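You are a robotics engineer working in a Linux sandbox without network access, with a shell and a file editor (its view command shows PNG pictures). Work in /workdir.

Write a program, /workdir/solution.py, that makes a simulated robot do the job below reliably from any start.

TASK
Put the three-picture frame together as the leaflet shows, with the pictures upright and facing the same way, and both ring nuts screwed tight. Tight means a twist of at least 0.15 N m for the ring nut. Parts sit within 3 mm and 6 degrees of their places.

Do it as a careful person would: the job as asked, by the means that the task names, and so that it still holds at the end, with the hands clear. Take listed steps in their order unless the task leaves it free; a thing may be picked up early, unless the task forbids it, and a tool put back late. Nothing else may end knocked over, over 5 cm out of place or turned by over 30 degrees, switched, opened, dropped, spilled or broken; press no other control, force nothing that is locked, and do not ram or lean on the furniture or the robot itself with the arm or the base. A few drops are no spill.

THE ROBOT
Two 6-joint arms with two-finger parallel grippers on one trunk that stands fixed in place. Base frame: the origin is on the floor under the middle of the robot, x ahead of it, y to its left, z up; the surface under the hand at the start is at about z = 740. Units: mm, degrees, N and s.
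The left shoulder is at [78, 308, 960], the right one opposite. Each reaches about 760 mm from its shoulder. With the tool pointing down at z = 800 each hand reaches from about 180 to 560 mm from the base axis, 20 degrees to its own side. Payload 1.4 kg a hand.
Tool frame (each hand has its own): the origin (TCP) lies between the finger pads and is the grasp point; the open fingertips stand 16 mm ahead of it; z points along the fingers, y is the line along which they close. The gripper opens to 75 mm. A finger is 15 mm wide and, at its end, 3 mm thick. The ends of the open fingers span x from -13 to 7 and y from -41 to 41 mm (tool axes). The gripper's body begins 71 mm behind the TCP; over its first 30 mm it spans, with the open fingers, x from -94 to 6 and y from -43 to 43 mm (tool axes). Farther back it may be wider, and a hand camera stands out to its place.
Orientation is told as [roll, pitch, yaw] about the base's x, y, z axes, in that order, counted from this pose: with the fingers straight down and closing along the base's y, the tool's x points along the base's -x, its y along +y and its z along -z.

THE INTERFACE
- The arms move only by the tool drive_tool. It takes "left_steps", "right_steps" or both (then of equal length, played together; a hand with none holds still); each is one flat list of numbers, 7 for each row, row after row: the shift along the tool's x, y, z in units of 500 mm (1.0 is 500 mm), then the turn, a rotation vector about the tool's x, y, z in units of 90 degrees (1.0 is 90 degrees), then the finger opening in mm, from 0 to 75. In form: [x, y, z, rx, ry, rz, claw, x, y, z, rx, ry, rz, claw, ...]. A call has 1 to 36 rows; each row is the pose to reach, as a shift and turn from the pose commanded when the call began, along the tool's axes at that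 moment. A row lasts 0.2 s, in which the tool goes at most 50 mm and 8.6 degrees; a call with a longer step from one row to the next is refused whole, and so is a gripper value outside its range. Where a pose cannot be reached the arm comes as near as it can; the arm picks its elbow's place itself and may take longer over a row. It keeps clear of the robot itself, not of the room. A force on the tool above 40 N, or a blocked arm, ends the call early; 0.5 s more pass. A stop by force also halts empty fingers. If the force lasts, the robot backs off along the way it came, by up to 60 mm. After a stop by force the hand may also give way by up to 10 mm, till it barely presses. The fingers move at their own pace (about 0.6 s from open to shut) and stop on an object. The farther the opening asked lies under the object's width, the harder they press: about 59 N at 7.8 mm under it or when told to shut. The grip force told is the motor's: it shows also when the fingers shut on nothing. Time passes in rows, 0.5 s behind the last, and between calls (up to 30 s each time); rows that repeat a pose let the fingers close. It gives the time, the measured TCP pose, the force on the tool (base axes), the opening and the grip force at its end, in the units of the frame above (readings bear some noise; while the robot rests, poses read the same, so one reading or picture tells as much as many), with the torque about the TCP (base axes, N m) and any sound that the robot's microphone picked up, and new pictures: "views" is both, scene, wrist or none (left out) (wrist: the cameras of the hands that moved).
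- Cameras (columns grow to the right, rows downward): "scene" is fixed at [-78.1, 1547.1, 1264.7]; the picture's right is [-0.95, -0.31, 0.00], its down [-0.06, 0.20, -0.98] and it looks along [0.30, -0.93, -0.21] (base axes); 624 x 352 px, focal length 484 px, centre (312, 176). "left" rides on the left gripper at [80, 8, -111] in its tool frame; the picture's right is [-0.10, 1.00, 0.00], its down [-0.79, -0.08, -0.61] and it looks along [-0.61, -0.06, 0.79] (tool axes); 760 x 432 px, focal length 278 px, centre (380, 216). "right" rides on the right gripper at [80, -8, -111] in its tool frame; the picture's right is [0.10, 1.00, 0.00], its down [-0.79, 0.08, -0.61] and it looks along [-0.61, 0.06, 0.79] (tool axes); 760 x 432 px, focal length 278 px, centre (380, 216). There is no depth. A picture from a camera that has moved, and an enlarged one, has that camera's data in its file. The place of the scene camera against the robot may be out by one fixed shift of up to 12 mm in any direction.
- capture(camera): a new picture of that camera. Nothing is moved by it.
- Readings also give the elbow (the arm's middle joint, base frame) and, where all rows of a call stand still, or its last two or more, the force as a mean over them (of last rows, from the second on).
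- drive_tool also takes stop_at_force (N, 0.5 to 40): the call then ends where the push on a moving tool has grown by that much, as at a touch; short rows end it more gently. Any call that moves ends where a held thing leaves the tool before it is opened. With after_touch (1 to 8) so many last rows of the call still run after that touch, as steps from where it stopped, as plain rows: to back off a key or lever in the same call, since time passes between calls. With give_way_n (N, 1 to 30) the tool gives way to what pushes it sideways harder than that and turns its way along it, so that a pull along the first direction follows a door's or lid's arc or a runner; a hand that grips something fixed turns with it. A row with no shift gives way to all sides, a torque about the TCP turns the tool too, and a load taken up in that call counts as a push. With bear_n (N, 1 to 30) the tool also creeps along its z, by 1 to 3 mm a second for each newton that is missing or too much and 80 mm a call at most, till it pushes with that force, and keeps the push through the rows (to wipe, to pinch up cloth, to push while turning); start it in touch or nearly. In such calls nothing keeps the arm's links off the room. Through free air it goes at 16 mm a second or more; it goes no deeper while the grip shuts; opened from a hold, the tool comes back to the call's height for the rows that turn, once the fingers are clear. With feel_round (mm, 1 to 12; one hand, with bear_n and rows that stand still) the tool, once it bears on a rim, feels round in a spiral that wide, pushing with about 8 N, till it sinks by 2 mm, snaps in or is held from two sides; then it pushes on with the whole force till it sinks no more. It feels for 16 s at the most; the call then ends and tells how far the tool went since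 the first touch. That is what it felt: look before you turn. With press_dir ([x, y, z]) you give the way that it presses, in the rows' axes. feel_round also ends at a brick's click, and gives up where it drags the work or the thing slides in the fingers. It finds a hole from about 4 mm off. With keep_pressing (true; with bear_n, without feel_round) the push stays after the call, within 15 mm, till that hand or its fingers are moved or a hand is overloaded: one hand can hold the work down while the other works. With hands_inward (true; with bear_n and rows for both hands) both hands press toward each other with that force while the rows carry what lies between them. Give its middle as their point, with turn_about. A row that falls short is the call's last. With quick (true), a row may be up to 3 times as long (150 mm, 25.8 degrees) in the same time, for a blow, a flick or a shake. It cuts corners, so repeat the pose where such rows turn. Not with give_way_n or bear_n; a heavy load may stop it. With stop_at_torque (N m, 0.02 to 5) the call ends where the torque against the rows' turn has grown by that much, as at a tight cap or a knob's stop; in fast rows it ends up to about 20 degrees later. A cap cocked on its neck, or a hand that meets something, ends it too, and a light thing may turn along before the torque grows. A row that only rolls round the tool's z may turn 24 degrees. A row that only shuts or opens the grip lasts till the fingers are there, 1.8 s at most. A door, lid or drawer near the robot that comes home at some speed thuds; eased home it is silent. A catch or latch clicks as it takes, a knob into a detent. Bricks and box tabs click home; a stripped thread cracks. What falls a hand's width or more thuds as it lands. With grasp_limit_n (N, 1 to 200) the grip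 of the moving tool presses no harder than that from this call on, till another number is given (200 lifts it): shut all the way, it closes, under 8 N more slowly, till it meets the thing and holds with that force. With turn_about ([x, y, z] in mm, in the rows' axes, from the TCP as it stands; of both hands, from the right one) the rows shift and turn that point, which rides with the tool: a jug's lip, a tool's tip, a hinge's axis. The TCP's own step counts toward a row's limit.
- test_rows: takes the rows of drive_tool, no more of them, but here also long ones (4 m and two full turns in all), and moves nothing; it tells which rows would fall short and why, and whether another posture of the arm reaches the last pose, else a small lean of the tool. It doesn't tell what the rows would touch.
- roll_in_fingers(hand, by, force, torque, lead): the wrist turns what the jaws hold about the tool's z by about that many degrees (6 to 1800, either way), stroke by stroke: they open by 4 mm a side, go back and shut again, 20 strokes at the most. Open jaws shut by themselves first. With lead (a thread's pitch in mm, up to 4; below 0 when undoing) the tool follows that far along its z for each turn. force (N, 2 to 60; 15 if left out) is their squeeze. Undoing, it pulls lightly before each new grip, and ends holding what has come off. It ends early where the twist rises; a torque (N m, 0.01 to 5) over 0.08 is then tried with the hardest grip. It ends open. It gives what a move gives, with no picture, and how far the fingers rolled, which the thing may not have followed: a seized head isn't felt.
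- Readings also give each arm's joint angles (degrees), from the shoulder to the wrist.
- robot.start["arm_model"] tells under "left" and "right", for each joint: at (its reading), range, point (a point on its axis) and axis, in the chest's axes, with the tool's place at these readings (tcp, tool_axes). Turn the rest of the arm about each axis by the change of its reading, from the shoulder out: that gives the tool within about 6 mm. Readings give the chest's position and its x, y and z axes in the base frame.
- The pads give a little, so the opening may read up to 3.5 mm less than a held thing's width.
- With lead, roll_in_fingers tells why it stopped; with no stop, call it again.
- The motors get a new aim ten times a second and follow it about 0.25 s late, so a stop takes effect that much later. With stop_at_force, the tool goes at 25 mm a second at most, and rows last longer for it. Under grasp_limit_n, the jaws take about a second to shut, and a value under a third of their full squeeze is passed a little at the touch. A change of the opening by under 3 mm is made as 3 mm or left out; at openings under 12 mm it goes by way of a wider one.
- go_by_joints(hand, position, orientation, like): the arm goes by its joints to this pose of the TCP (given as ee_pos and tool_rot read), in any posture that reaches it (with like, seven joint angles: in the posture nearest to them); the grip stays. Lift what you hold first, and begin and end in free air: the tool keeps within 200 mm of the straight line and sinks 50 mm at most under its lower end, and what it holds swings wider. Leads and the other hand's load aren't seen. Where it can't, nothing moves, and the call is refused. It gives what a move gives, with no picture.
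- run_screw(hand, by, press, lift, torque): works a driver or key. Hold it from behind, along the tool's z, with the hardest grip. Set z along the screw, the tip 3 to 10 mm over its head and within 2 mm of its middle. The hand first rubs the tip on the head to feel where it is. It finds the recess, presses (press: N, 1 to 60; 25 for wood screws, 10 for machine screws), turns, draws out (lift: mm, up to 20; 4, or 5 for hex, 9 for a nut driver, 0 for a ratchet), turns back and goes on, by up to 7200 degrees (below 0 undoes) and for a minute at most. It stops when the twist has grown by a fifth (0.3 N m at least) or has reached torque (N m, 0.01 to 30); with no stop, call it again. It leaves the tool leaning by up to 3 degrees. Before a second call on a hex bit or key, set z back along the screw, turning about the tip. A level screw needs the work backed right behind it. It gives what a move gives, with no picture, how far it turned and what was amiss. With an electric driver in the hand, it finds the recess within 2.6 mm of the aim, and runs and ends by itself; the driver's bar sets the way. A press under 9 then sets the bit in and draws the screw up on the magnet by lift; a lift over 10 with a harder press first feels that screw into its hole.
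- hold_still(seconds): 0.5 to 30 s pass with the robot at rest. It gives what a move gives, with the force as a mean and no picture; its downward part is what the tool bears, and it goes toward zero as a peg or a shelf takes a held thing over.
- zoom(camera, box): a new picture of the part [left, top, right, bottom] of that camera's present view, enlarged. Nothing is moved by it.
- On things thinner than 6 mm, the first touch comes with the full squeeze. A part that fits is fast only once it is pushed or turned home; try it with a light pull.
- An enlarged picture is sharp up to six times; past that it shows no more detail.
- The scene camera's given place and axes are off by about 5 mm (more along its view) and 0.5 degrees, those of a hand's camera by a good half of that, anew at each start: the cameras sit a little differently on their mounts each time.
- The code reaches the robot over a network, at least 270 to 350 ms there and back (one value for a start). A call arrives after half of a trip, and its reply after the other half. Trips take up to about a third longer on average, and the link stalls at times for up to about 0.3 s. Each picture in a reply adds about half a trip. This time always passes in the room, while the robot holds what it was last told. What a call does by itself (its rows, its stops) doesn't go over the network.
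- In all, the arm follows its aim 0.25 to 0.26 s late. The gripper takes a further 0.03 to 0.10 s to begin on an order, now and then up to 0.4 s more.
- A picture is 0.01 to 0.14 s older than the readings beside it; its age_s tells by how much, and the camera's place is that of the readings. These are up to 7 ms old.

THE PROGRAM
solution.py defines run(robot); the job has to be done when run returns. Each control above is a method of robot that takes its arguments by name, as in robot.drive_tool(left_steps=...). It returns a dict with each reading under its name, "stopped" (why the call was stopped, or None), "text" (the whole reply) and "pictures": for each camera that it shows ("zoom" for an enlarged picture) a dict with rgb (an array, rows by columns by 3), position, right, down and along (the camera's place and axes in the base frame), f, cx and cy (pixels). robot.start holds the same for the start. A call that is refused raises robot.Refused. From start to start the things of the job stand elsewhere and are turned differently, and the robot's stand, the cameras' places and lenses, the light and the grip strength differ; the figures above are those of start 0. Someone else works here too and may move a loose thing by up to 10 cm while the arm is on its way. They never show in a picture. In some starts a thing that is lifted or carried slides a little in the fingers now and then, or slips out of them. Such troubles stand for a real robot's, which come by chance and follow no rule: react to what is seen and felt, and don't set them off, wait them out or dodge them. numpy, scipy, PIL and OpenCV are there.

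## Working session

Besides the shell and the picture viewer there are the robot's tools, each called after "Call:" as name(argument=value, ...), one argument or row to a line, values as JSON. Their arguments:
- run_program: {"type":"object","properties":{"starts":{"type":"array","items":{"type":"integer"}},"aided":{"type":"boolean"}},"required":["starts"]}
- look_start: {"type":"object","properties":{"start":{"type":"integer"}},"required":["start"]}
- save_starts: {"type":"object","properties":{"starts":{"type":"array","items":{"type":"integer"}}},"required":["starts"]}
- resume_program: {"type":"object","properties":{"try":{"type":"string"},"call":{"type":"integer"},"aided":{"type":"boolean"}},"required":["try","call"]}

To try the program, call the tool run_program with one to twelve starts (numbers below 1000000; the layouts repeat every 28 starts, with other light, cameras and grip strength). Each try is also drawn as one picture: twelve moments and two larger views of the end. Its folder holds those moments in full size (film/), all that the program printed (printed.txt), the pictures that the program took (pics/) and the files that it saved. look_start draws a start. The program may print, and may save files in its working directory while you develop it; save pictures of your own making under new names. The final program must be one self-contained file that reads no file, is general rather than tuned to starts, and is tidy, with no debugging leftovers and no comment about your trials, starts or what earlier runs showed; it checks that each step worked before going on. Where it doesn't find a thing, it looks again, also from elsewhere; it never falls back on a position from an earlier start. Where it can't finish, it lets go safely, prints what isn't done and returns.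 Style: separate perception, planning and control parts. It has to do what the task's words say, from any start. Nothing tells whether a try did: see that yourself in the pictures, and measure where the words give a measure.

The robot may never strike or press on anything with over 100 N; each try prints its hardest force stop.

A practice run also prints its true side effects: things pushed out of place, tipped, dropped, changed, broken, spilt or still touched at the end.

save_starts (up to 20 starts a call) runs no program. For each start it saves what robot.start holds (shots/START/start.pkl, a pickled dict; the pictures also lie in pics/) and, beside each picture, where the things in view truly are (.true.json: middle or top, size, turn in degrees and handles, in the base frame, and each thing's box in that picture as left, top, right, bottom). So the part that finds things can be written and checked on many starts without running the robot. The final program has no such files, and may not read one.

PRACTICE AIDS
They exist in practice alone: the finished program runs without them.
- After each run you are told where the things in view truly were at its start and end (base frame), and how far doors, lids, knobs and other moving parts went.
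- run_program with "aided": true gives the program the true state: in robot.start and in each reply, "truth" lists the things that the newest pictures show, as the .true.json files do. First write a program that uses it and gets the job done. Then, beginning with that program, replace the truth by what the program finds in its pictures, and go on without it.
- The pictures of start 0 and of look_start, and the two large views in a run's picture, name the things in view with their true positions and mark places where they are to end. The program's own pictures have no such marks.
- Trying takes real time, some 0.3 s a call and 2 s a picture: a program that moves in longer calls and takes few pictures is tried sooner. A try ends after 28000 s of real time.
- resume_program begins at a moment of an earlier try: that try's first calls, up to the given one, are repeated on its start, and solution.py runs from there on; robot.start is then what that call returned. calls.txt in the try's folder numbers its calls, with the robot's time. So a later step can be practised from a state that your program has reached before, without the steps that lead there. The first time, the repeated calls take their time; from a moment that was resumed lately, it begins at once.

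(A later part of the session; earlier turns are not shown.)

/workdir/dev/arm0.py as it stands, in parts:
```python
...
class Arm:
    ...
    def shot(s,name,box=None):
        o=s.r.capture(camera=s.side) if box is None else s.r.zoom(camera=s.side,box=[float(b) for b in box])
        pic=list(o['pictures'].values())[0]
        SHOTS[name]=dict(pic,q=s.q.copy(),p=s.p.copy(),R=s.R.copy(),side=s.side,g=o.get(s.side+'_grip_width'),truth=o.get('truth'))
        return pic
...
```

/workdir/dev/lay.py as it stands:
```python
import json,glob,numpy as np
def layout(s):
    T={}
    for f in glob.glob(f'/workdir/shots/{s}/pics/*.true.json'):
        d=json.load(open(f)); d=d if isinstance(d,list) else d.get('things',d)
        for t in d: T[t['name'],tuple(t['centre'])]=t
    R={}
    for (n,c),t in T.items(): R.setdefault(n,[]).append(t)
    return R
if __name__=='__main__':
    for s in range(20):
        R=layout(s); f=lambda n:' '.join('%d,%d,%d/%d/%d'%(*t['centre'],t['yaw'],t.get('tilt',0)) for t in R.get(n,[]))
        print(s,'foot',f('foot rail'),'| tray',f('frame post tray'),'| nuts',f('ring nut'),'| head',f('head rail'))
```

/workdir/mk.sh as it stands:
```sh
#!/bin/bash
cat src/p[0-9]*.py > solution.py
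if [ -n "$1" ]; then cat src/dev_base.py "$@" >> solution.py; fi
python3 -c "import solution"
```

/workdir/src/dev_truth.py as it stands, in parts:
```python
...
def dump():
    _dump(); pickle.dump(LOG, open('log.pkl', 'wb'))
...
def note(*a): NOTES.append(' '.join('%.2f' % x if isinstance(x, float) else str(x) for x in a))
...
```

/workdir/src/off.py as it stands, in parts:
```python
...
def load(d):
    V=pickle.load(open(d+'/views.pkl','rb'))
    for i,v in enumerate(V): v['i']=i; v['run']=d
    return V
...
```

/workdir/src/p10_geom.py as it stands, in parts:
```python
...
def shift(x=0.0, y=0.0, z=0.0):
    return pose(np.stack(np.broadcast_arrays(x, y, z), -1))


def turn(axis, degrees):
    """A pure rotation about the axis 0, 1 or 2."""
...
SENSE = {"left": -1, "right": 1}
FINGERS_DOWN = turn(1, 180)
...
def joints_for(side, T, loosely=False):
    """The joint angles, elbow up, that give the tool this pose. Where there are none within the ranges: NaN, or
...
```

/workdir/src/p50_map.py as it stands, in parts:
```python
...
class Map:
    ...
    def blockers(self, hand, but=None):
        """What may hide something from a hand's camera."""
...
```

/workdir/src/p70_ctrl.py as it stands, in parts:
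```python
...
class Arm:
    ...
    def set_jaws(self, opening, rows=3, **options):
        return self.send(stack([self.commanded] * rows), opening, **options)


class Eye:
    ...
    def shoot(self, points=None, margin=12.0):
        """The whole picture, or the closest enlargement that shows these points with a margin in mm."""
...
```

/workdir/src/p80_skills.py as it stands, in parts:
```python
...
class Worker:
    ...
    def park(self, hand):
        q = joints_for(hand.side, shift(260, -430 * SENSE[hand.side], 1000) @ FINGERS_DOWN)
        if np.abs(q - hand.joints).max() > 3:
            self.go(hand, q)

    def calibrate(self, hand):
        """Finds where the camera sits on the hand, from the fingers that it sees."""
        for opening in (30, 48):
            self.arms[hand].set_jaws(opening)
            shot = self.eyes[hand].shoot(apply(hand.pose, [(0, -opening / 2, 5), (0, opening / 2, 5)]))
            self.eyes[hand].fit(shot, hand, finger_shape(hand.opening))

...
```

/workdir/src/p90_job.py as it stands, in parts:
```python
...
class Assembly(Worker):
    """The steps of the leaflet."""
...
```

```bash
cd /workdir; cat runs/026_start4/printed.txt | tail -20; W=150 ./nt 026_start4 | grep -v 'trim\|  aim' | cut -c1-110 | tail -130
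```

```text
    twist 0.00 0.10 15.00
    twist -10.00 0.07 15.00
    twist -20.00 0.10 15.00
    twist -30.00 0.12 15.00
    twist -40.00 0.10 15.00
    twist -50.00 0.10 15.00
    twist -60.00 0.12 15.00
    twist -70.00 0.14 15.00
    twist -80.00 0.12 15.00
    twist -90.00 0.18 15.00
  nut z 86.70 yaw -23.3 ([515.0, 11.0, 882.0], 67.0, 0) ([515.0, -131.0, 856.0], 90.0, 0)
  nut z 87.04 yaw -22.9 ([515.0, 11.0, 882.0], 67.0, 0) ([515.0, -131.0, 856.0], 90.0, 0)
    twist 20.00 0.18 15.60
    twist 10.00 0.20 15.60
    twist 0.00 0.29 15.60
    twist -10.00 0.36 16.00
  nut z 86.85 yaw -61.2 ([516.0, 11.0, 882.0], 28.0, 0) ([515.0, -131.0, 856.0], 90.0, 0)
CHECKPOINT b call 747
swing right 95.00 -85.00 10.00
  nut z 87.16 yaw 56.4 ([515.0, -271.0, 883.0], 146.0, 0) ([515.0, -131.0, 856.0], 90.0, 0)
  nut z 86.84 yaw 56.3 ([515.0, -271.0, 883.0], 146.0, 0) ([515.0, -131.0, 856.0], 90.0, 0)
  nut z 87.18 yaw 56.5 ([515.0, -271.0, 883.0], 146.0, 0) ([515.0, -131.0, 856.0], 90.0, 0)
    twist 90.00 0.05 16.00
    twist 80.00 0.09 16.00
    twist 70.00 0.08 15.60
    twist 60.00 0.05 15.60
    twist 50.00 0.12 15.60
    twist 40.00 0.08 15.60
    twist 30.00 0.06 15.60
    twist 20.00 0.09 15.60
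    twist 10.00 0.06 15.60
    twist 0.00 0.08 15.60
    twist -10.00 0.08 15.60
    twist -20.00 0.08 15.60
    twist -30.00 0.08 15.60
    twist -40.00 0.11 15.60
    twist -50.00 0.06 15.60
    twist -60.00 0.05 15.60
    twist -70.00 0.11 15.60
    twist -80.00 0.06 15.60
  nut z 86.75 yaw -134.4 ([515.0, -271.0, 883.0], -45.0, 0) ([515.0, -130.0, 856.0], 90.0, 0)
  nut z 86.97 yaw -134.5 ([515.0, -271.0, 883.0], -45.0, 0) ([515.0, -130.0, 856.0], 90.0, 0)
    twist 90.00 0.10 15.60
    twist 80.00 0.09 15.60
    twist 70.00 0.12 15.60
    twist 60.00 0.07 15.60
    twist 50.00 0.14 15.60
    twist 40.00 0.05 15.60
    twist 30.00 0.10 15.60
    twist 20.00 0.08 15.60
    twist 10.00 0.13 15.60
    twist 0.00 0.11 15.60
    twist -10.00 0.08 15.60
    twist -20.00 0.10 15.60
    twist -30.00 0.07 15.60
    twist -40.00 0.04 15.60
    twist -50.00 0.11 15.60
    twist -60.00 0.05 15.60
    twist -70.00 0.07 15.60
    twist -80.00 0.12 15.60
  nut z 86.50 yaw 45.1 ([515.0, -270.0, 882.0], 135.0, 0) ([515.0, -130.0, 856.0], 90.0, 0)
  nut z 86.86 yaw 45.0 ([515.0, -270.0, 882.0], 135.0, 0) ([515.0, -130.0, 856.0], 90.0, 0)
    twist 90.00 0.12 15.60
    twist 80.00 0.15 15.60
    twist 70.00 0.14 15.60
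    twist 60.00 0.15 15.60
    twist 50.00 0.11 15.60
    twist 40.00 0.15 15.60
    twist 30.00 0.10 15.60
    twist 20.00 0.19 15.60
    twist 10.00 0.18 15.60
    twist 0.00 0.19 15.60
    twist -10.00 0.22 15.60
    twist -20.00 0.17 15.60
    twist -30.00 0.25 15.60
    twist -40.00 0.25 15.60
    twist -50.00 0.27 15.60
    twist -60.00 0.31 15.60
    twist -70.00 0.34 16.00
    twist -80.00 0.37 16.00
  nut z 86.36 yaw -130.8 ([515.0, -270.0, 882.0], -41.0, 0) ([515.0, -130.0, 856.0], 90.0, 0)
swing left 30.00 -95.00 35.00
  nut z 86.73 yaw -61.3 ([516.0, 12.0, 882.0], 28.0, 0) ([515.0, -130.0, 856.0], 90.0, 0)
  nut z 86.76 yaw -61.7 ([516.0, 12.0, 882.0], 28.0, 0) ([515.0, -130.0, 856.0], 90.0, 0)
  nut z 87.21 yaw -61.6 ([516.0, 12.0, 882.0], 28.0, 0) ([515.0, -130.0, 856.0], 90.0, 0)
    twist 25.00 0.06 15.60
    twist 15.00 0.08 15.00
    twist 5.00 0.19 15.00
    twist -5.00 0.29 15.60
    twist -15.00 0.56 16.70
  nut z 86.96 yaw -62.0 ([516.0, 12.0, 882.0], 27.0, 0) ([515.0, -130.0, 856.0], 90.0, 0)
CHECKPOINT c call 846
swing right 95.00 -85.00 10.00
  nut z 86.37 yaw -130.7 ([515.0, -270.0, 882.0], -41.0, 0) ([515.0, -130.0, 856.0], 90.0, 0)
  nut z 86.23 yaw -131.1 ([515.0, -270.0, 882.0], -41.0, 0) ([515.0, -130.0, 856.0], 90.0, 0)
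  nut z 86.70 yaw -130.9 ([515.0, -270.0, 882.0], -41.0, 0) ([515.0, -130.0, 856.0], 90.0, 0)
    twist 90.00 0.43 16.30
  nut z 86.96 yaw -143.3 ([514.0, -270.0, 882.0], -54.0, 0) ([515.0, -130.0, 856.0], 90.0, 0)
    test 25 80.00 [0.12, 0.06, 0.48] 16.30 20.90
  nut z 86.99 yaw -148.0 ([514.0, -270.0, 882.0], -59.0, 0) ([515.0, -130.0, 856.0], 90.0, 0)
    test 25 75.00 [0.13, 0.08, 0.48] 16.30 21.40
  nut z 86.90 yaw -152.3 ([515.0, -270.0, 882.0], -63.0, 0) ([515.0, -130.0, 856.0], 90.0, 0)
    test 25 70.00 [0.07, 0.06, 0.54] 16.30 21.20
  nut z 87.01 yaw -156.5 ([515.0, -270.0, 882.0], -67.0, 0) ([516.0, -130.0, 856.0], 90.0, 0)
    test 35 65.00 [-0.09, 0.02, 0.54] 16.30 35.10
  nut z 87.08 yaw -161.8 ([515.0, -270.0, 882.0], -72.0, 0) ([516.0, -130.0, 856.0], 90.0, 0)
    test 35 60.00 [0.19, 0.03, 0.64] 16.30 35.30
  nut z 86.93 yaw -166.6 ([515.0, -270.0, 882.0], -77.0, 0) ([515.0, -130.0, 856.0], 90.0, 0)
    test 35 55.00 [0.06, 0.01, 0.59] 16.30 34.90
  nut z 86.90 yaw -170.6 ([515.0, -270.0, 882.0], -81.0, 0) ([515.0, -130.0, 856.0], 90.0, 0)
    test 45 50.00 [0.05, 0.05, 0.59] 16.30 34.70
  nut z 87.04 yaw -175.8 ([515.0, -270.0, 882.0], -86.0, 0) ([515.0, -130.0, 856.0], 90.0, 0)
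    test 45 45.00 [0.16, 0.04, 0.72] 16.30 34.90
  nut z 87.12 yaw 179.6 ([515.0, -270.0, 882.0], -91.0, 0) ([515.0, -130.0, 856.0], 90.0, 0)
    test 45 40.00 [-0.07, 0.04, 0.73] 16.30 35.30
  nut z 87.20 yaw 174.4 ([514.0, -270.0, 882.0], -96.0, 0) ([515.0, -130.0, 856.0], 90.0, 0)
    test 200 35.00 [0.21, 0.11, 0.7] 16.00 60.10
  nut z 87.19 yaw 169.6 ([514.0, -270.0, 882.0], -101.0, 0) ([515.0, -130.0, 856.0], 90.0, 0)
    test 200 30.00 [0.22, 0.03, 0.76] 16.00 59.60
  nut z 86.97 yaw 164.6 ([514.0, -270.0, 882.0], -106.0, 0) ([515.0, -130.0, 856.0], 90.0, 0)
    test 200 25.00 [0.16, 0.1, 0.82] 16.00 59.70
  nut z 86.78 yaw 160.0 ([515.0, -270.0, 882.0], -110.0, 0) ([515.0, -130.0, 856.0], 90.0, 0)
    test 200 20.00 [0.2, 0.04, 0.82] 16.00 59.60
  nut z 86.62 yaw 159.7 ([515.0, -270.0, 882.0], -110.0, 0) ([516.0, -130.0, 856.0], 90.0, 0)
    test 200 15.00 [0.19, -0.01, 1.26] 16.70 60.10
  nut z 86.45 yaw 159.8 ([515.0, -270.0, 882.0], -110.0, 0) ([515.0, -130.0, 856.0], 90.0, 0)
    test 200 10.00 [0.01, -0.01, 1.18] 17.70 59.80
  nut z 86.39 yaw 159.8 ([514.0, -270.0, 882.0], -110.0, 0) ([515.0, -130.0, 856.0], 90.0, 0)
    test 200 5.00 [-0.03, 0.03, 1.11] 19.00 60.10
  nut z 86.52 yaw -19.8 ([514.0, -270.0, 882.0], -110.0, 0) ([515.0, -130.0, 856.0], 90.0, 0)
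```

```bash
cd /workdir; python3 dev/lay.py 2>&1 | cut -c1-250 | head -60; ls runs/021_start11/pics | head -30; cat mont.py
```

```text
0 foot 465,-130,815/-90/0 | tray 452,179,748/-96/0 | nuts 597,177,751/-161/105 535,88,751/-138/105 | head 442,-381,753/-2/0
1 foot 465,-80,815/-90/0 | tray 457,258,748/-94/0 | nuts 551,104,746/113/105 606,214,753/155/92 | head 437,-356,753/5/0
2 foot 415,-130,815/-90/0 | tray 400,183,748/-92/0 | nuts 493,162,751/-165/105 527,235,751/62/105 | head 396,-397,753/6/0
3 foot  | tray 396,278,748/-75/0 | nuts 554,254,754/110/88 528,298,751/-66/105 | head 381,-351,753/-2/0
4 foot 515,-130,815/-90/0 | tray 473,179,748/-94/0 | nuts 589,131,751/-65/105 572,195,751/-30/105 | head 478,-401,753/-4/0
5 foot  | tray 439,279,748/-96/0 | nuts 540,260,751/-100/105 590,292,754/64/88 | head 449,-287,753/-2/0
6 foot  | tray 470,340,748/-90/0 | nuts 561,299,751/177/105 592,347,751/8/105 | head 526,-251,753/0/0
7 foot  | tray 500,190,748/-90/0 | nuts 570,240,763/-90/0 664,75,746/-66/102 | head 511,-402,753/0/0
8 foot 465,-80,815/-90/0 | tray 422,243,748/-92/0 | nuts 518,157,751/-115/105 651,279,746/24/105 | head 424,-333,753/-2/0
9 foot 415,-30,815/-90/0 | tray 419,332,748/-93/0 | nuts 551,329,751/168/105 576,135,746/167/105 | head 380,-290,753/4/0
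10 foot 465,20,815/-90/0 | tray 452,353,748/-89/0 | nuts 562,218,746/-179/105 539,367,751/-123/105 | head 434,-250,753/3/0
11 foot  | tray 505,271,748/-89/0 | nuts 653,322,752/19/98 576,233,763/-89/0 | head 470,-294,753/6/0
12 foot  | tray 489,237,748/-93/0 | nuts 622,204,751/82/105 637,62,746/117/105 | head 493,-378,753/0/0
13 foot 465,-80,815/-90/0 | tray 451,216,748/-88/0 | nuts 527,153,751/-43/105 537,216,751/41/105 | head 429,-328,753/0/0
14 foot 465,20,815/-90/0 | tray 442,361,748/-94/0 | nuts 514,356,751/161/105 633,201,746/7/105 | head 440,-244,753/4/0
15 foot  | tray 406,336,748/-92/0 | nuts 556,331,752/172/100 522,264,751/-16/105 | head 392,-259,753/7/0
16 foot  | tray 434,198,748/-99/0 | nuts 636,195,746/2/105 519,127,751/-53/105 | head 437,-410,753/5/0
17 foot 465,-30,815/-90/0 | tray 484,340,748/-88/0 | nuts 586,319,751/-14/105 572,265,751/77/105 | head 448,-297,753/3/0
18 foot 465,-80,815/-90/0 | tray 426,226,748/-94/0 | nuts 531,192,751/-121/105 560,275,751/39/105 | head 437,-344,753/3/0
19 foot  | tray 391,411,748/-98/0 | nuts 509,369,751/108/105 473,418,751/118/105 | head 404,-201,753/-4/0
000_left.json
000_left.png
000_right.json
000_right.png
000_scene.json
000_scene.png
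004_zoom.json
004_zoom.png
007_zoom.json
007_zoom.png
012_zoom.json
012_zoom.png
014_zoom.json
014_zoom.png
017_left.json
017_left.png
019_left.json
019_left.png
023_right.json
023_right.png
026_right.json
026_right.png
030_left.json
030_left.png
032_left.json
032_left.png
036_right.json
036_right.png
039_right.json
039_right.png
import sys
from PIL import Image, ImageDraw
def mont(files,out,cols=2,rot=False,scale=1):
    ims=[Image.open(f).convert('RGB') for f in files]
    if rot: ims=[i.rotate(180) for i in ims]
    if scale!=1: ims=[i.resize((int(i.width*scale),int(i.height*scale)),Image.LANCZOS) for i in ims]
    W=max(i.width for i in ims); H=max(i.height for i in ims)
    m=Image.new('RGB',(W*cols,H*((len(ims)+cols-1)//cols)))
    d=ImageDraw.Draw(m)
    for k,im in enumerate(ims):
        m.paste(im,((k%cols)*W,(k//cols)*H)); d.text(((k%cols)*W+3,(k//cols)*H+3),files[k].split('/')[-1],fill=(255,0,255))
    m.save(out)
if __name__=='__main__':
    a=sys.argv[1:]
    rot='-r' in a
    if rot: a.remove('-r')
    cols=2; scale=1
    if '-c' in a:
        i=a.index('-c'); cols=int(a[i+1]); del a[i:i+2]
    if '-s' in a:
        i=a.index('-s'); scale=float(a[i+1]); del a[i:i+2]
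    mont(a[1:],a[0],cols,rot,scale)
```

```bash
cd /workdir; d=runs/021_start11/pics; python3 mont.py view/a.png $d/019_left.png $d/026_right.png $d/032_left.png $d/039_right.png $d/000_left.png $d/000_right.png; ls $d | sed -n 17,34p | tr '\n' ' '; cat shots/3/pics/*scene.true.json | head -c 2500
```

```text
019_left.json 019_left.png 023_right.json 023_right.png 026_right.json 026_right.png 030_left.json 030_left.png 032_left.json 032_left.png 036_right.json 036_right.png 039_right.json 039_right.png 045_zoom.json 045_zoom.png 048_zoom.json 048_zoom.png {"time_s": 0.0, "things": [{"name": "grooved post", "centre": [286.0, 301.0, 788.0], "size": [18.0, 20.0, 86.0], "yaw": -75.0, "tilt": 0, "foot_top_z": [745.0, 831.0], "box": [302, 240, 320, 295]}, {"name": "grooved post", "centre": [310.0, 214.0, 788.0], "size": [18.0, 20.0, 86.0], "yaw": -75.0, "tilt": 0, "foot_top_z": [745.0, 831.0], "box": [288, 216, 303, 266]}, {"name": "grooved post", "centre": [354.0, 319.0, 788.0], "size": [18.0, 20.0, 86.0], "yaw": -75.0, "tilt": 0, "foot_top_z": [745.0, 831.0], "box": [252, 245, 270, 302]}, {"name": "grooved post", "centre": [377.0, 232.0, 788.0], "size": [18.0, 20.0, 86.0], "yaw": -75.0, "tilt": 0, "foot_top_z": [745.0, 831.0], "box": [243, 221, 258, 271]}, {"name": "small flower picture", "centre": [378.0, -449.0, 780.0], "size": [70.0, 5.0, 70.0], "yaw": -92.0, "tilt": 0, "foot_top_z": [745.0, 815.0], "box": [273, 134, 277, 159]}, {"name": "small elephant picture", "centre": [278.0, -445.0, 780.0], "size": [70.0, 5.0, 70.0], "yaw": -92.0, "tilt": 0, "foot_top_z": [745.0, 815.0], "box": [309, 137, 311, 160]}, {"name": "small fish picture", "centre": [478.0, -452.0, 780.0], "size": [70.0, 5.0, 70.0], "yaw": -92.0, "tilt": 0, "foot_top_z": [745.0, 815.0], "box": [238, 134, 244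, 159]}, {"name": "head rail", "centre": [381.0, -351.0, 753.0], "size": [300.0, 34.0, 16.0], "yaw": -2.0, "tilt": 0, "foot_top_z": [745.0, 761.0], "box": [215, 162, 328, 172]}, {"name": "ring nut", "centre": [554.0, 254.0, 754.0], "size": [26.0, 17.0, 37.0], "yaw": 110.0, "tilt": 88, "foot_top_z": [745.0, 763.0], "box": [118, 269, 145, 281]}, {"name": "ring nut", "centre": [528.0, 298.0, 751.0], "size": [26.0, 17.0, 37.0], "yaw": -66.0, "tilt": 105, "foot_top_z": [738.0, 764.0], "box": [125, 287, 154, 299]}, {"name": "small picture tray", "centre": [379.0, -413.0, 749.0], "size": [210.0, 330.0, 19.0], "yaw": -92.0, "tilt": 0, "foot_top_z": [740.0, 759.0], "box": [209, 152, 334, 176]}, {"name": "frame post tray", "centre": [396.0, 278.0, 748.0], "size": [210.0, 330.0, 17.0], "yaw": -75.0, "tilt": 0, "foot_top_z": [740.0, 757.0], "box": [106, 245, 365, 352]}]}
```

View /workdir/view/a.png

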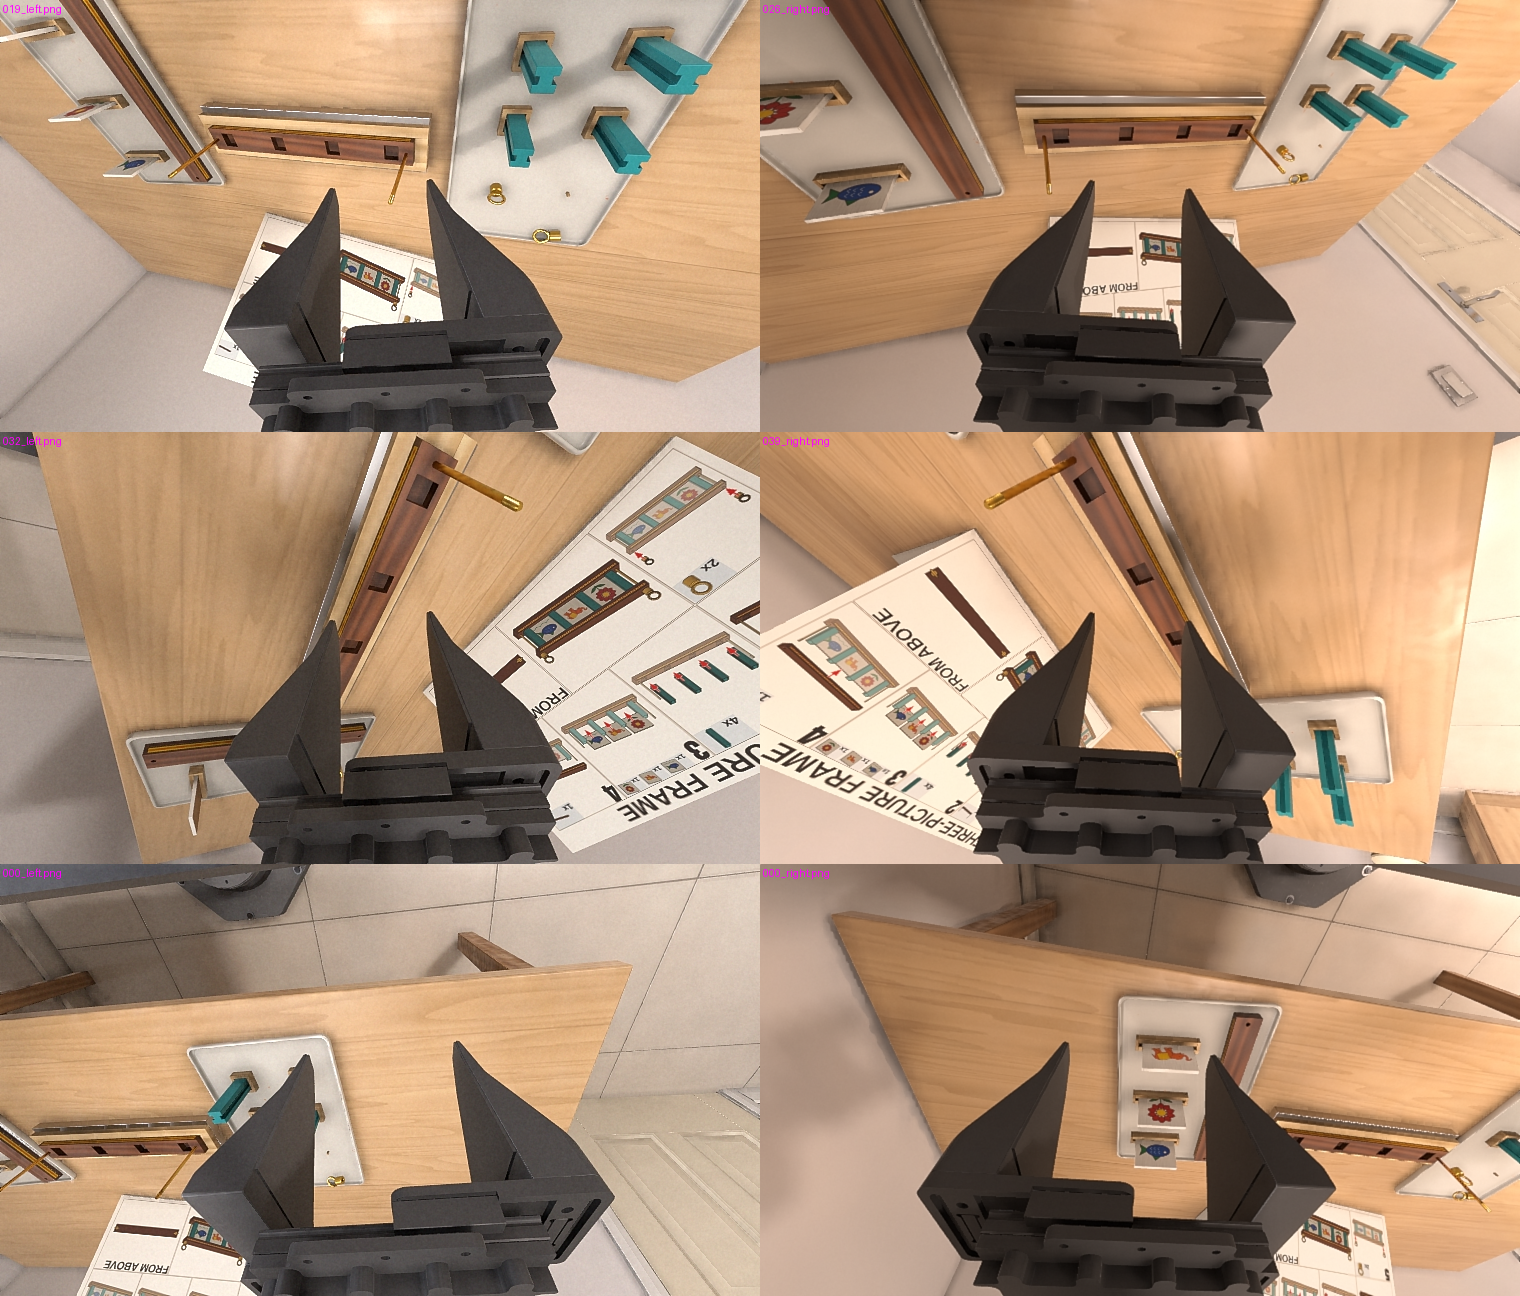

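```bash
cd /workdir; python3 mont.py view/a.png -c 4 -s 0.5 $(for i in $(seq 0 19); do ls shots/$i/pics/*right.png; done)
```

```text
(no output)
```

View /workdir/view/a.png

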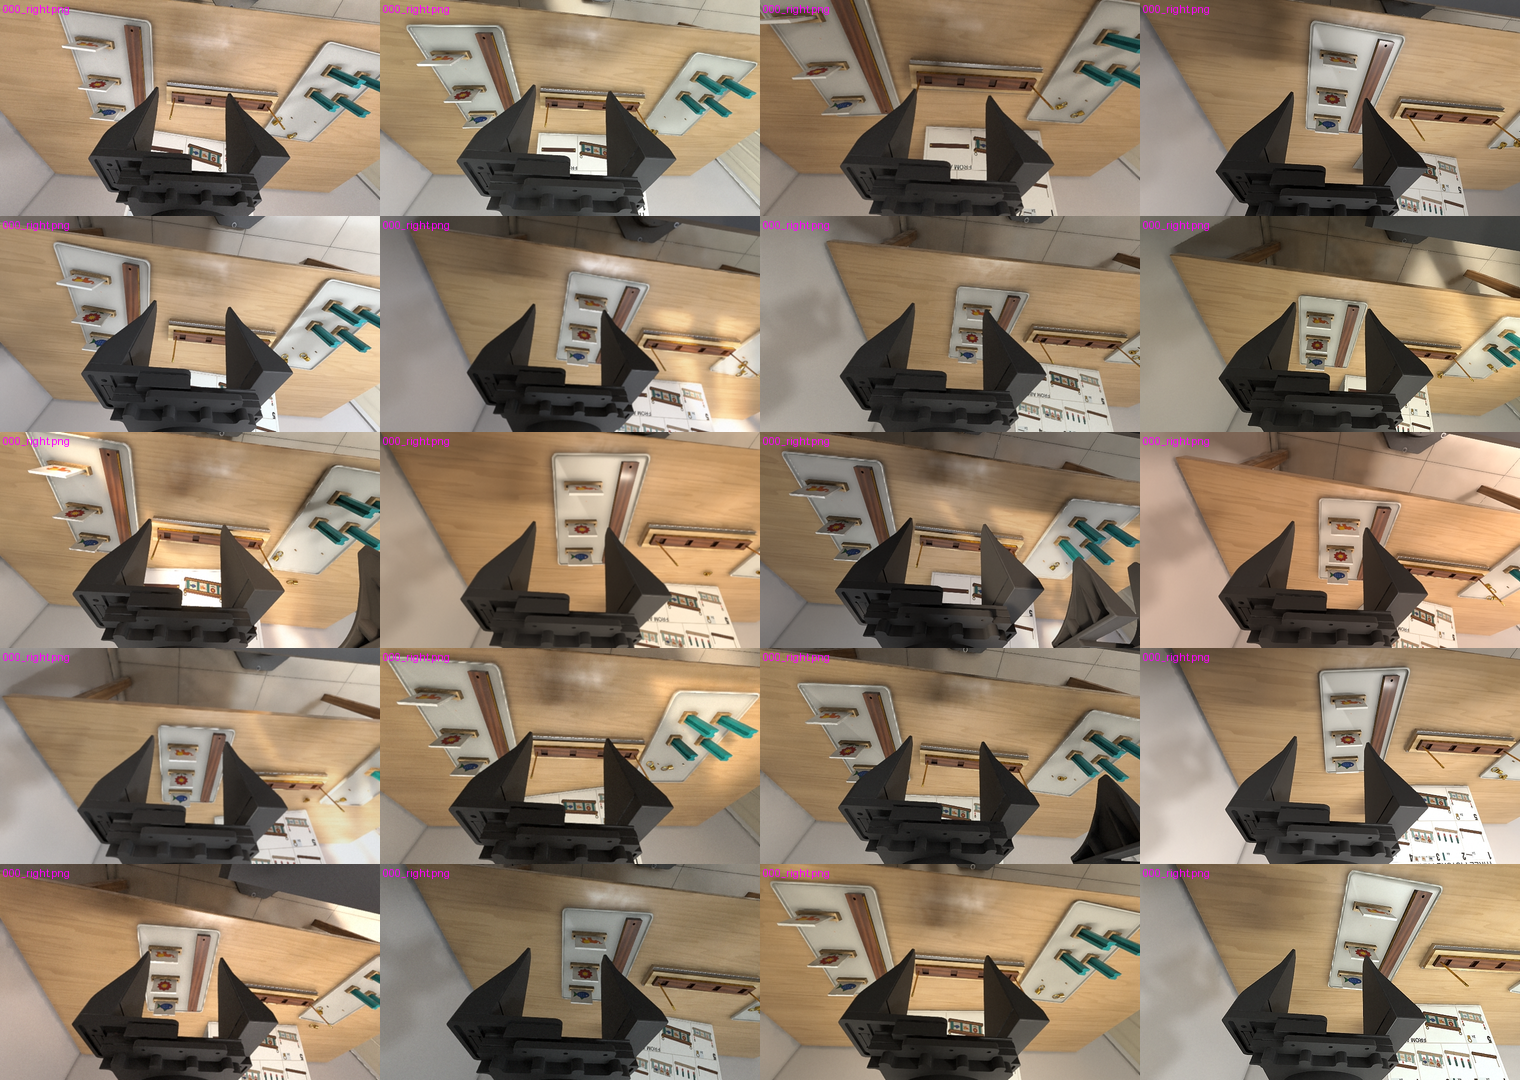

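```bash
cd /workdir; cat dev/lay.py | head -20; python3 - <<'E'
import json,glob
for i in range(20):
    T={}
    for f in glob.glob(f'shots/{i}/pics/*.true.json'):
        for t in json.load(open(f))['things']: T[t['name'],tuple(t['centre'])]=t
    g=lambda n:[t for t in T.values() if n in t['name']]
    print(i,[(t['centre'],t['size'],t['yaw']) for t in g('leaflet')],[(t['centre'],t['yaw']) for t in g('holder')],[(t['centre'][:2],t['yaw']) for t in g('picture tray')], set(t['name'] for t in T.values() if not any(k in t['name'] for k in ('leaflet','holder','tray','post','picture','rail','nut'))))
E
```

```text
import json,glob,numpy as np
def layout(s):
    T={}
    for f in glob.glob(f'/workdir/shots/{s}/pics/*.true.json'):
        d=json.load(open(f)); d=d if isinstance(d,list) else d.get('things',d)
        for t in d: T[t['name'],tuple(t['centre'])]=t
    R={}
    for (n,c),t in T.items(): R.setdefault(n,[]).append(t)
    return R
if __name__=='__main__':
    for s in range(20):
        R=layout(s); f=lambda n:' '.join('%d,%d,%d/%d/%d'%(*t['centre'],t['yaw'],t.get('tilt',0)) for t in R.get(n,[]))
        print(s,'foot',f('foot rail'),'| tray',f('frame post tray'),'| nuts',f('ring nut'),'| head',f('head rail'))
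0 [] [([465.0, -130.0, 753.0], -90.0)] [([440.0, -443.0], -92.0)] set()
1 [] [([465.0, -80.0, 753.0], -90.0)] [([442.0, -418.0], -85.0)] set()
2 [([712.0, -57.0, 873.0], [420.0, 193.0, 265.0], -91.0)] [([415.0, -130.0, 753.0], -90.0)] [([402.0, -459.0], -84.0)] set()
3 [] [] [([379.0, -413.0], -92.0)] set()
4 [] [([515.0, -130.0, 753.0], -90.0)] [([474.0, -463.0], -94.0)] set()
5 [] [] [([448.0, -349.0], -92.0)] set()
6 [] [] [([526.0, -313.0], -90.0)] set()
7 [] [] [([512.0, -464.0], -90.0)] set()
8 [([728.0, -89.0, 873.0], [420.0, 193.0, 265.0], -84.0)] [([465.0, -80.0, 753.0], -90.0)] [([422.0, -395.0], -92.0)] set()
9 [] [([415.0, -30.0, 753.0], -90.0)] [([385.0, -352.0], -86.0)] set()
10 [] [([465.0, 20.0, 753.0], -90.0)] [([437.0, -312.0], -87.0)] set()
11 [] [] [([476.0, -356.0], -84.0)] set()
12 [] [] [([493.0, -440.0], -90.0)] set()
13 [] [([465.0, -80.0, 753.0], -90.0)] [([429.0, -390.0], -90.0)] set()
14 [] [([465.0, 20.0, 753.0], -90.0)] [([445.0, -306.0], -86.0)] set()
15 [] [] [([400.0, -321.0], -83.0)] set()
16 [] [] [([442.0, -471.0], -85.0)] set()
17 [] [([465.0, -30.0, 753.0], -90.0)] [([451.0, -359.0], -87.0)] set()
18 [] [([465.0, -80.0, 753.0], -90.0)] [([440.0, -406.0], -87.0)] set()
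19 [] [] [([400.0, -263.0], -94.0)] set()
```

```bash
cd /workdir; cat > src/dev_collect.py <<'E'
def AGAIN(attempt): return False
def run(robot):
  out = []
  try:
    w = Assembly(robot); W = w.world; seen = {}
    for h in w.hands: w.park(h); w.calibrate(h)
    for h in w.hands:
        s = -SENSE[h.side]
        for x, y, z, lean, yaw in ((340, 90, 1010, 10, -10), (310, 350, 1020, 5, 0), (290, 350, 1010, 25, 0), (450, 270, 1030, 10, 0), (450, 80, 1030, 10, -20)):
            T = shift(x, s * y, z) @ turn(2, s * yaw) @ turn(1, -lean) @ FINGERS_DOWN
            q = h.joints_for(T); note(h.side, x, y, q)
            if not np.isfinite(q).all(): continue
            w.arms[h].set_jaws(75, 1); w.go(h, q); shot = w.eyes[h].shoot()
            for t in TRUTH['last']: seen[t['name'], tuple(t['centre'])] = t
            out.append(dict(side=h.side, rgb=shot.rgb, f=shot.f, cx=shot.centre[0] + .5, cy=shot.centre[1] + .5, camera=h.camera, blockers=W.blockers(h), reading=h.reading.copy(), truth=TRUTH['last']))
        w.park(h)
    pickle.dump((out, list(seen.values())), open('over.pkl', 'wb'))
  except Exception: traceback.print_exc()
  finally: dump()
E
./mk.sh src/dev_truth.py src/dev_collect.py
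```

```text
(no output)
```

Call:
run_program(
  starts=[3,5,7,8,12,17,19,44],
  aided=true,
)

```text
start 3: the program ran to its end; ended at 48 s after 32 calls; force stops 0; side effects: none; picture: runs/027_start3/film.png
truly, at the start (base frame, mm): grooved post middle [286.0, 301.0, 788.0], turned -75.0 degrees; grooved post middle [310.0, 214.0, 788.0], turned -75.0 degrees; grooved post middle [354.0, 319.0, 788.0], turned -75.0 degrees; grooved post middle [377.0, 232.0, 788.0], turned -75.0 degrees; small flower picture middle [378.0, -449.0, 780.0], turned -92.0 degrees; small elephant picture middle [278.0, -445.0, 780.0], turned -92.0 degrees; small fish picture middle [478.0, -452.0, 780.0], turned -92.0 degrees; head rail middle [381.0, -351.0, 753.0], turned -2.0 degrees; ring nut middle [554.0, 254.0, 754.0], turned 110.0 degrees; ring nut middle [528.0, 298.0, 751.0], turned -66.0 degrees; small picture tray middle [379.0, -413.0, 749.0], turned -92.0 degrees; frame post tray middle [396.0, 278.0, 748.0], turned -75.0 degrees
truly, at the end (base frame, mm): grooved post middle [286.0, 301.0, 788.0], turned -75.0 degrees; grooved post middle [310.0, 214.0, 788.0], turned -75.0 degrees; grooved post middle [354.0, 319.0, 788.0], turned -75.0 degrees; grooved post middle [377.0, 232.0, 788.0], turned -75.0 degrees; small flower picture middle [378.0, -449.0, 780.0], turned -92.0 degrees; small elephant picture middle [278.0, -445.0, 780.0], turned -92.0 degrees; small fish picture middle [478.0, -452.0, 780.0], turned -92.0 degrees; head rail middle [381.0, -351.0, 753.0], turned -2.0 degrees; ring nut middle [554.0, 254.0, 754.0], turned 110.0 degrees; ring nut middle [528.0, 298.0, 751.0], turned -66.0 degrees; small picture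 tray middle [379.0, -413.0, 749.0], turned -92.0 degrees; frame post tray middle [396.0, 278.0, 748.0], turned -75.0 degrees; foot rail middle [415.0, -80.0, 815.0], turned -90.0 degrees

start 5: the program ran to its end; ended at 49 s after 32 calls; force stops 0; side effects: none; picture: runs/027_start5/film.png
truly, at the start (base frame, mm): grooved post middle [346.0, 339.0, 788.0], turned -96.0 degrees; grooved post middle [336.0, 250.0, 788.0], turned -96.0 degrees; grooved post middle [415.0, 332.0, 788.0], turned -96.0 degrees; grooved post middle [405.0, 242.0, 788.0], turned -96.0 degrees; small flower picture middle [446.0, -385.0, 780.0], turned -92.0 degrees; small elephant picture middle [346.0, -382.0, 780.0], turned -92.0 degrees; small fish picture middle [546.0, -388.0, 780.0], turned -92.0 degrees; head rail middle [449.0, -287.0, 753.0], turned -2.0 degrees; ring nut middle [540.0, 260.0, 751.0], turned -100.0 degrees; ring nut middle [590.0, 292.0, 754.0], turned 64.0 degrees; small picture tray middle [448.0, -349.0, 749.0], turned -92.0 degrees; frame post tray middle [439.0, 279.0, 748.0], turned -96.0 degrees
truly, at the end (base frame, mm): grooved post middle [346.0, 339.0, 788.0], turned -96.0 degrees; grooved post middle [336.0, 250.0, 788.0], turned -96.0 degrees; grooved post middle [415.0, 332.0, 788.0], turned -96.0 degrees; grooved post middle [405.0, 242.0, 788.0], turned -96.0 degrees; small flower picture middle [446.0, -385.0, 780.0], turned -92.0 degrees; small elephant picture middle [346.0, -382.0, 780.0], turned -92.0 degrees; small fish picture middle [546.0, -388.0, 780.0], turned -92.0 degrees; head rail middle [449.0, -287.0, 753.0], turned -2.0 degrees; ring nut middle [540.0, 260.0, 751.0], turned -100.0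 degrees; ring nut middle [590.0, 292.0, 754.0], turned 64.0 degrees; small picture tray middle [448.0, -349.0, 749.0], turned -92.0 degrees; frame post tray middle [439.0, 279.0, 748.0], turned -96.0 degrees

start 7: the program ran to its end; ended at 48 s after 32 calls; force stops 0; side effects: none; picture: runs/027_start7/film.png
truly, at the start (base frame, mm): grooved post middle [400.0, 240.0, 788.0], turned -90.0 degrees; grooved post middle [400.0, 150.0, 788.0], turned -90.0 degrees; grooved post middle [470.0, 240.0, 788.0], turned -90.0 degrees; grooved post middle [470.0, 150.0, 788.0], turned -90.0 degrees; small flower picture middle [512.0, -500.0, 780.0], turned -90.0 degrees; small elephant picture middle [412.0, -500.0, 780.0], turned -90.0 degrees; small fish picture middle [612.0, -499.0, 780.0], turned -90.0 degrees; head rail middle [511.0, -402.0, 753.0], turned 0.0 degrees; ring nut middle [570.0, 240.0, 763.0], turned -90.0 degrees; ring nut middle [664.0, 75.0, 746.0], turned -66.0 degrees; small picture tray middle [512.0, -464.0, 749.0], turned -90.0 degrees; frame post tray middle [500.0, 190.0, 748.0], turned -90.0 degrees
truly, at the end (base frame, mm): grooved post middle [400.0, 240.0, 788.0], turned -90.0 degrees; grooved post middle [400.0, 150.0, 788.0], turned -90.0 degrees; grooved post middle [470.0, 240.0, 788.0], turned -90.0 degrees; grooved post middle [470.0, 150.0, 788.0], turned -90.0 degrees; small flower picture middle [512.0, -500.0, 780.0], turned -90.0 degrees; small elephant picture middle [412.0, -500.0, 780.0], turned -90.0 degrees; small fish picture middle [612.0, -499.0, 780.0], turned -90.0 degrees; head rail middle [511.0, -402.0, 753.0], turned 0.0 degrees; ring nut middle [570.0, 240.0, 763.0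], turned -90.0 degrees; ring nut middle [664.0, 75.0, 746.0], turned -66.0 degrees; small picture tray middle [512.0, -464.0, 749.0], turned -90.0 degrees; frame post tray middle [500.0, 190.0, 748.0], turned -90.0 degrees

start 8: the program ran to its end; ended at 53 s after 32 calls; force stops 0; side effects: none; picture: runs/027_start8/film.png
truly, at the start (base frame, mm): grooved post middle [324.0, 297.0, 788.0], turned -92.0 degrees; grooved post middle [320.0, 207.0, 788.0], turned -92.0 degrees; grooved post middle [394.0, 294.0, 788.0], turned -92.0 degrees; grooved post middle [390.0, 204.0, 788.0], turned -92.0 degrees; small flower picture middle [420.0, -431.0, 780.0], turned -92.0 degrees; small elephant picture middle [320.0, -427.0, 780.0], turned -92.0 degrees; small fish picture middle [520.0, -435.0, 780.0], turned -92.0 degrees; head rail middle [424.0, -333.0, 753.0], turned -2.0 degrees; ring nut middle [518.0, 157.0, 751.0], turned -115.0 degrees; ring nut middle [651.0, 279.0, 746.0], turned 24.0 degrees; foot rail middle [465.0, -80.0, 815.0], turned -90.0 degrees; frame holder middle [465.0, -80.0, 753.0], turned -90.0 degrees; frame post tray middle [422.0, 243.0, 748.0], turned -92.0 degrees; small picture tray middle [422.0, -395.0, 749.0], turned -92.0 degrees; picture frame leaflet middle [728.0, -89.0, 873.0], turned -84.0 degrees
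truly, at the end (base frame, mm): grooved post middle [324.0, 297.0, 788.0], turned -92.0 degrees; grooved post middle [320.0, 207.0, 788.0], turned -92.0 degrees; grooved post middle [394.0, 294.0, 788.0], turned -92.0 degrees; grooved post middle [390.0, 204.0, 788.0], turned -92.0 degrees; small flower picture middle [420.0, -431.0, 780.0], turned -92.0 degrees; small elephant picture middle [320.0, -427.0, 780.0], turned -92.0 degrees; small fish picture middle [520.0, -435.0, 780.0], turned -92.0 degrees; head rail middle [424.0, -333.0, 753.0], turned -2.0 degrees; ring nut middle [518.0, 157.0, 751.0], turned -115.0 degrees; ring nut middle [651.0, 279.0, 746.0], turned 24.0 degrees; small picture tray middle [422.0, -395.0, 749.0], turned -92.0 degrees; frame post tray middle [422.0, 243.0, 748.0], turned -92.0 degrees

start 12: the program ran to its end; ended at 50 s after 32 calls; force stops 0; side effects: none; picture: runs/027_start12/film.png
truly, at the start (base frame, mm): grooved post middle [392.0, 292.0, 788.0], turned -93.0 degrees; grooved post middle [387.0, 202.0, 788.0], turned -93.0 degrees; grooved post middle [461.0, 289.0, 788.0], turned -93.0 degrees; grooved post middle [457.0, 199.0, 788.0], turned -93.0 degrees; small flower picture middle [493.0, -476.0, 780.0], turned -90.0 degrees; small elephant picture middle [393.0, -476.0, 780.0], turned -90.0 degrees; small fish picture middle [593.0, -476.0, 780.0], turned -90.0 degrees; head rail middle [493.0, -378.0, 753.0], turned 0.0 degrees; ring nut middle [622.0, 204.0, 751.0], turned 82.0 degrees; ring nut middle [637.0, 62.0, 746.0], turned 117.0 degrees; small picture tray middle [493.0, -440.0, 749.0], turned -90.0 degrees; frame post tray middle [489.0, 237.0, 748.0], turned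 -93.0 degrees
truly, at the end (base frame, mm): grooved post middle [392.0, 292.0, 788.0], turned -93.0 degrees; grooved post middle [387.0, 202.0, 788.0], turned -93.0 degrees; grooved post middle [461.0, 289.0, 788.0], turned -93.0 degrees; grooved post middle [457.0, 199.0, 788.0], turned -93.0 degrees; small flower picture middle [493.0, -476.0, 780.0], turned -90.0 degrees; small elephant picture middle [393.0, -476.0, 780.0], turned -90.0 degrees; small fish picture middle [593.0, -476.0, 780.0], turned -90.0 degrees; head rail middle [493.0, -378.0, 753.0], turned 0.0 degrees; ring nut middle [622.0, 204.0, 751.0], turned 82.0 degrees; ring nut middle [637.0, 62.0, 746.0], turned 117.0 degrees; small picture tray middle [493.0, -440.0, 749.0], turned -90.0 degrees; frame post tray middle [489.0, 237.0, 748.0], turned -93.0 degrees

start 17: the program ran to its end; ended at 50 s after 32 calls; force stops 0; side effects: none; picture: runs/027_start17/film.png
truly, at the start (base frame, mm): grooved post middle [382.0, 387.0, 788.0], turned -88.0 degrees; grooved post middle [385.0, 297.0, 788.0], turned -88.0 degrees; grooved post middle [452.0, 389.0, 788.0], turned -88.0 degrees; grooved post middle [455.0, 299.0, 788.0], turned -88.0 degrees; small flower picture middle [453.0, -395.0, 780.0], turned -87.0 degrees; small elephant picture middle [353.0, -400.0, 780.0], turned -87.0 degrees; small fish picture middle [553.0, -390.0, 780.0], turned -87.0 degrees; head rail middle [448.0, -297.0, 753.0], turned 3.0 degrees; ring nut middle [586.0, 319.0, 751.0], turned -14.0 degrees; ring nut middle [572.0, 265.0, 751.0], turned 77.0 degrees; small picture tray middle [451.0, -359.0, 749.0], turned -87.0 degrees; foot rail middle [465.0, -30.0, 815.0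], turned -90.0 degrees; frame holder middle [465.0, -30.0, 753.0], turned -90.0 degrees; frame post tray middle [484.0, 340.0, 748.0], turned -88.0 degrees
truly, at the end (base frame, mm): grooved post middle [382.0, 387.0, 788.0], turned -88.0 degrees; grooved post middle [385.0, 297.0, 788.0], turned -88.0 degrees; grooved post middle [452.0, 389.0, 788.0], turned -88.0 degrees; grooved post middle [455.0, 299.0, 788.0], turned -88.0 degrees; small flower picture middle [453.0, -395.0, 780.0], turned -87.0 degrees; small elephant picture middle [353.0, -400.0, 780.0], turned -87.0 degrees; small fish picture middle [553.0, -390.0, 780.0], turned -87.0 degrees; head rail middle [448.0, -297.0, 753.0], turned 3.0 degrees; ring nut middle [586.0, 319.0, 751.0], turned -14.0 degrees; ring nut middle [572.0, 265.0, 751.0], turned 77.0 degrees; small picture tray middle [451.0, -359.0, 749.0], turned -87.0 degrees; frame post tray middle [484.0, 340.0, 748.0], turned -88.0 degrees

start 19: the program ran to its end; ended at 51 s after 32 calls; force stops 0; side effects: none; picture: runs/027_start19/film.png
truly, at the start (base frame, mm): grooved post middle [299.0, 474.0, 788.0], turned -98.0 degrees; grooved post middle [286.0, 385.0, 788.0], turned -98.0 degrees; grooved post middle [368.0, 464.0, 788.0], turned -98.0 degrees; grooved post middle [356.0, 375.0, 788.0], turned -98.0 degrees; small flower picture middle [397.0, -298.0, 780.0], turned -94.0 degrees; small elephant picture middle [298.0, -292.0, 780.0], turned -94.0 degrees; small fish picture middle [497.0, -305.0, 780.0], turned -94.0 degrees; head rail middle [404.0, -201.0, 753.0], turned -4.0 degrees; ring nut middle [509.0, 369.0, 751.0], turned 108.0 degrees; ring nut middle [473.0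, 418.0, 751.0], turned 118.0 degrees; small picture tray middle [400.0, -263.0, 749.0], turned -94.0 degrees; frame post tray middle [391.0, 411.0, 748.0], turned -98.0 degrees
truly, at the end (base frame, mm): grooved post middle [299.0, 474.0, 788.0], turned -98.0 degrees; grooved post middle [286.0, 385.0, 788.0], turned -98.0 degrees; grooved post middle [368.0, 464.0, 788.0], turned -98.0 degrees; grooved post middle [356.0, 375.0, 788.0], turned -98.0 degrees; small flower picture middle [397.0, -298.0, 780.0], turned -94.0 degrees; small elephant picture middle [298.0, -292.0, 780.0], turned -94.0 degrees; small fish picture middle [497.0, -305.0, 780.0], turned -94.0 degrees; head rail middle [404.0, -201.0, 753.0], turned -4.0 degrees; ring nut middle [509.0, 369.0, 751.0], turned 108.0 degrees; ring nut middle [473.0, 418.0, 751.0], turned 118.0 degrees; frame post tray middle [391.0, 411.0, 748.0], turned -98.0 degrees; small picture tray middle [400.0, -263.0, 749.0], turned -94.0 degrees; foot rail middle [415.0, 70.0, 815.0], turned -90.0 degrees

start 44: the program ran to its end; ended at 52 s after 32 calls; force stops 0; side effects: none; picture: runs/027_start44/film.png
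truly, at the start (base frame, mm): grooved post middle [343.0, 262.0, 788.0], turned -98.0 degrees; grooved post middle [330.0, 173.0, 788.0], turned -98.0 degrees; grooved post middle [412.0, 252.0, 788.0], turned -98.0 degrees; grooved post middle [399.0, 163.0, 788.0], turned -98.0 degrees; small flower picture middle [446.0, -507.0, 780.0], turned -85.0 degrees; small elephant picture middle [346.0, -516.0, 780.0], turned -85.0 degrees; small fish picture middle [545.0, -498.0, 780.0], turned -85.0 degrees; head rail middle [437.0, -409.0, 753.0], turned 5.0 degrees; ring nut middle [636.0, 195.0, 746.0], turned 2.0 degrees; ring nut middle [519.0, 127.0, 751.0], turned -53.0 degrees; small picture tray middle [442.0, -471.0, 749.0], turned -85.0 degrees; frame post tray middle [434.0, 198.0, 748.0], turned -98.0 degrees
truly, at the end (base frame, mm): grooved post middle [343.0, 262.0, 788.0], turned -98.0 degrees; grooved post middle [330.0, 173.0, 788.0], turned -98.0 degrees; grooved post middle [412.0, 252.0, 788.0], turned -98.0 degrees; grooved post middle [399.0, 163.0, 788.0], turned -98.0 degrees; small flower picture middle [446.0, -507.0, 780.0], turned -85.0 degrees; small elephant picture middle [346.0, -516.0, 780.0], turned -85.0 degrees; small fish picture middle [545.0, -498.0, 780.0], turned -85.0 degrees; head rail middle [437.0, -409.0, 753.0], turned 5.0 degrees; ring nut middle [636.0, 195.0, 746.0], turned 2.0 degrees; ring nut middle [519.0, 127.0, 751.0], turned -53.0 degrees; small picture tray middle [442.0, -471.0, 749.0], turned -85.0 degrees; frame post tray middle [434.0, 198.0, 748.0], turned -98.0 degrees; foot rail middle [465.0, -130.0, 815.0], turned -90.0 degrees; frame holder middle [465.0, -130.0, 753.0], turned -90.0 degrees
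```

```bash
cd /workdir; d=runs/027_start12/pics; python3 mont.py view/a.png -c 3 -s 0.67 $(ls $d/0[1-9]*_left.png $d/0[1-9]*_right.png)
```

```text
(no output)
```

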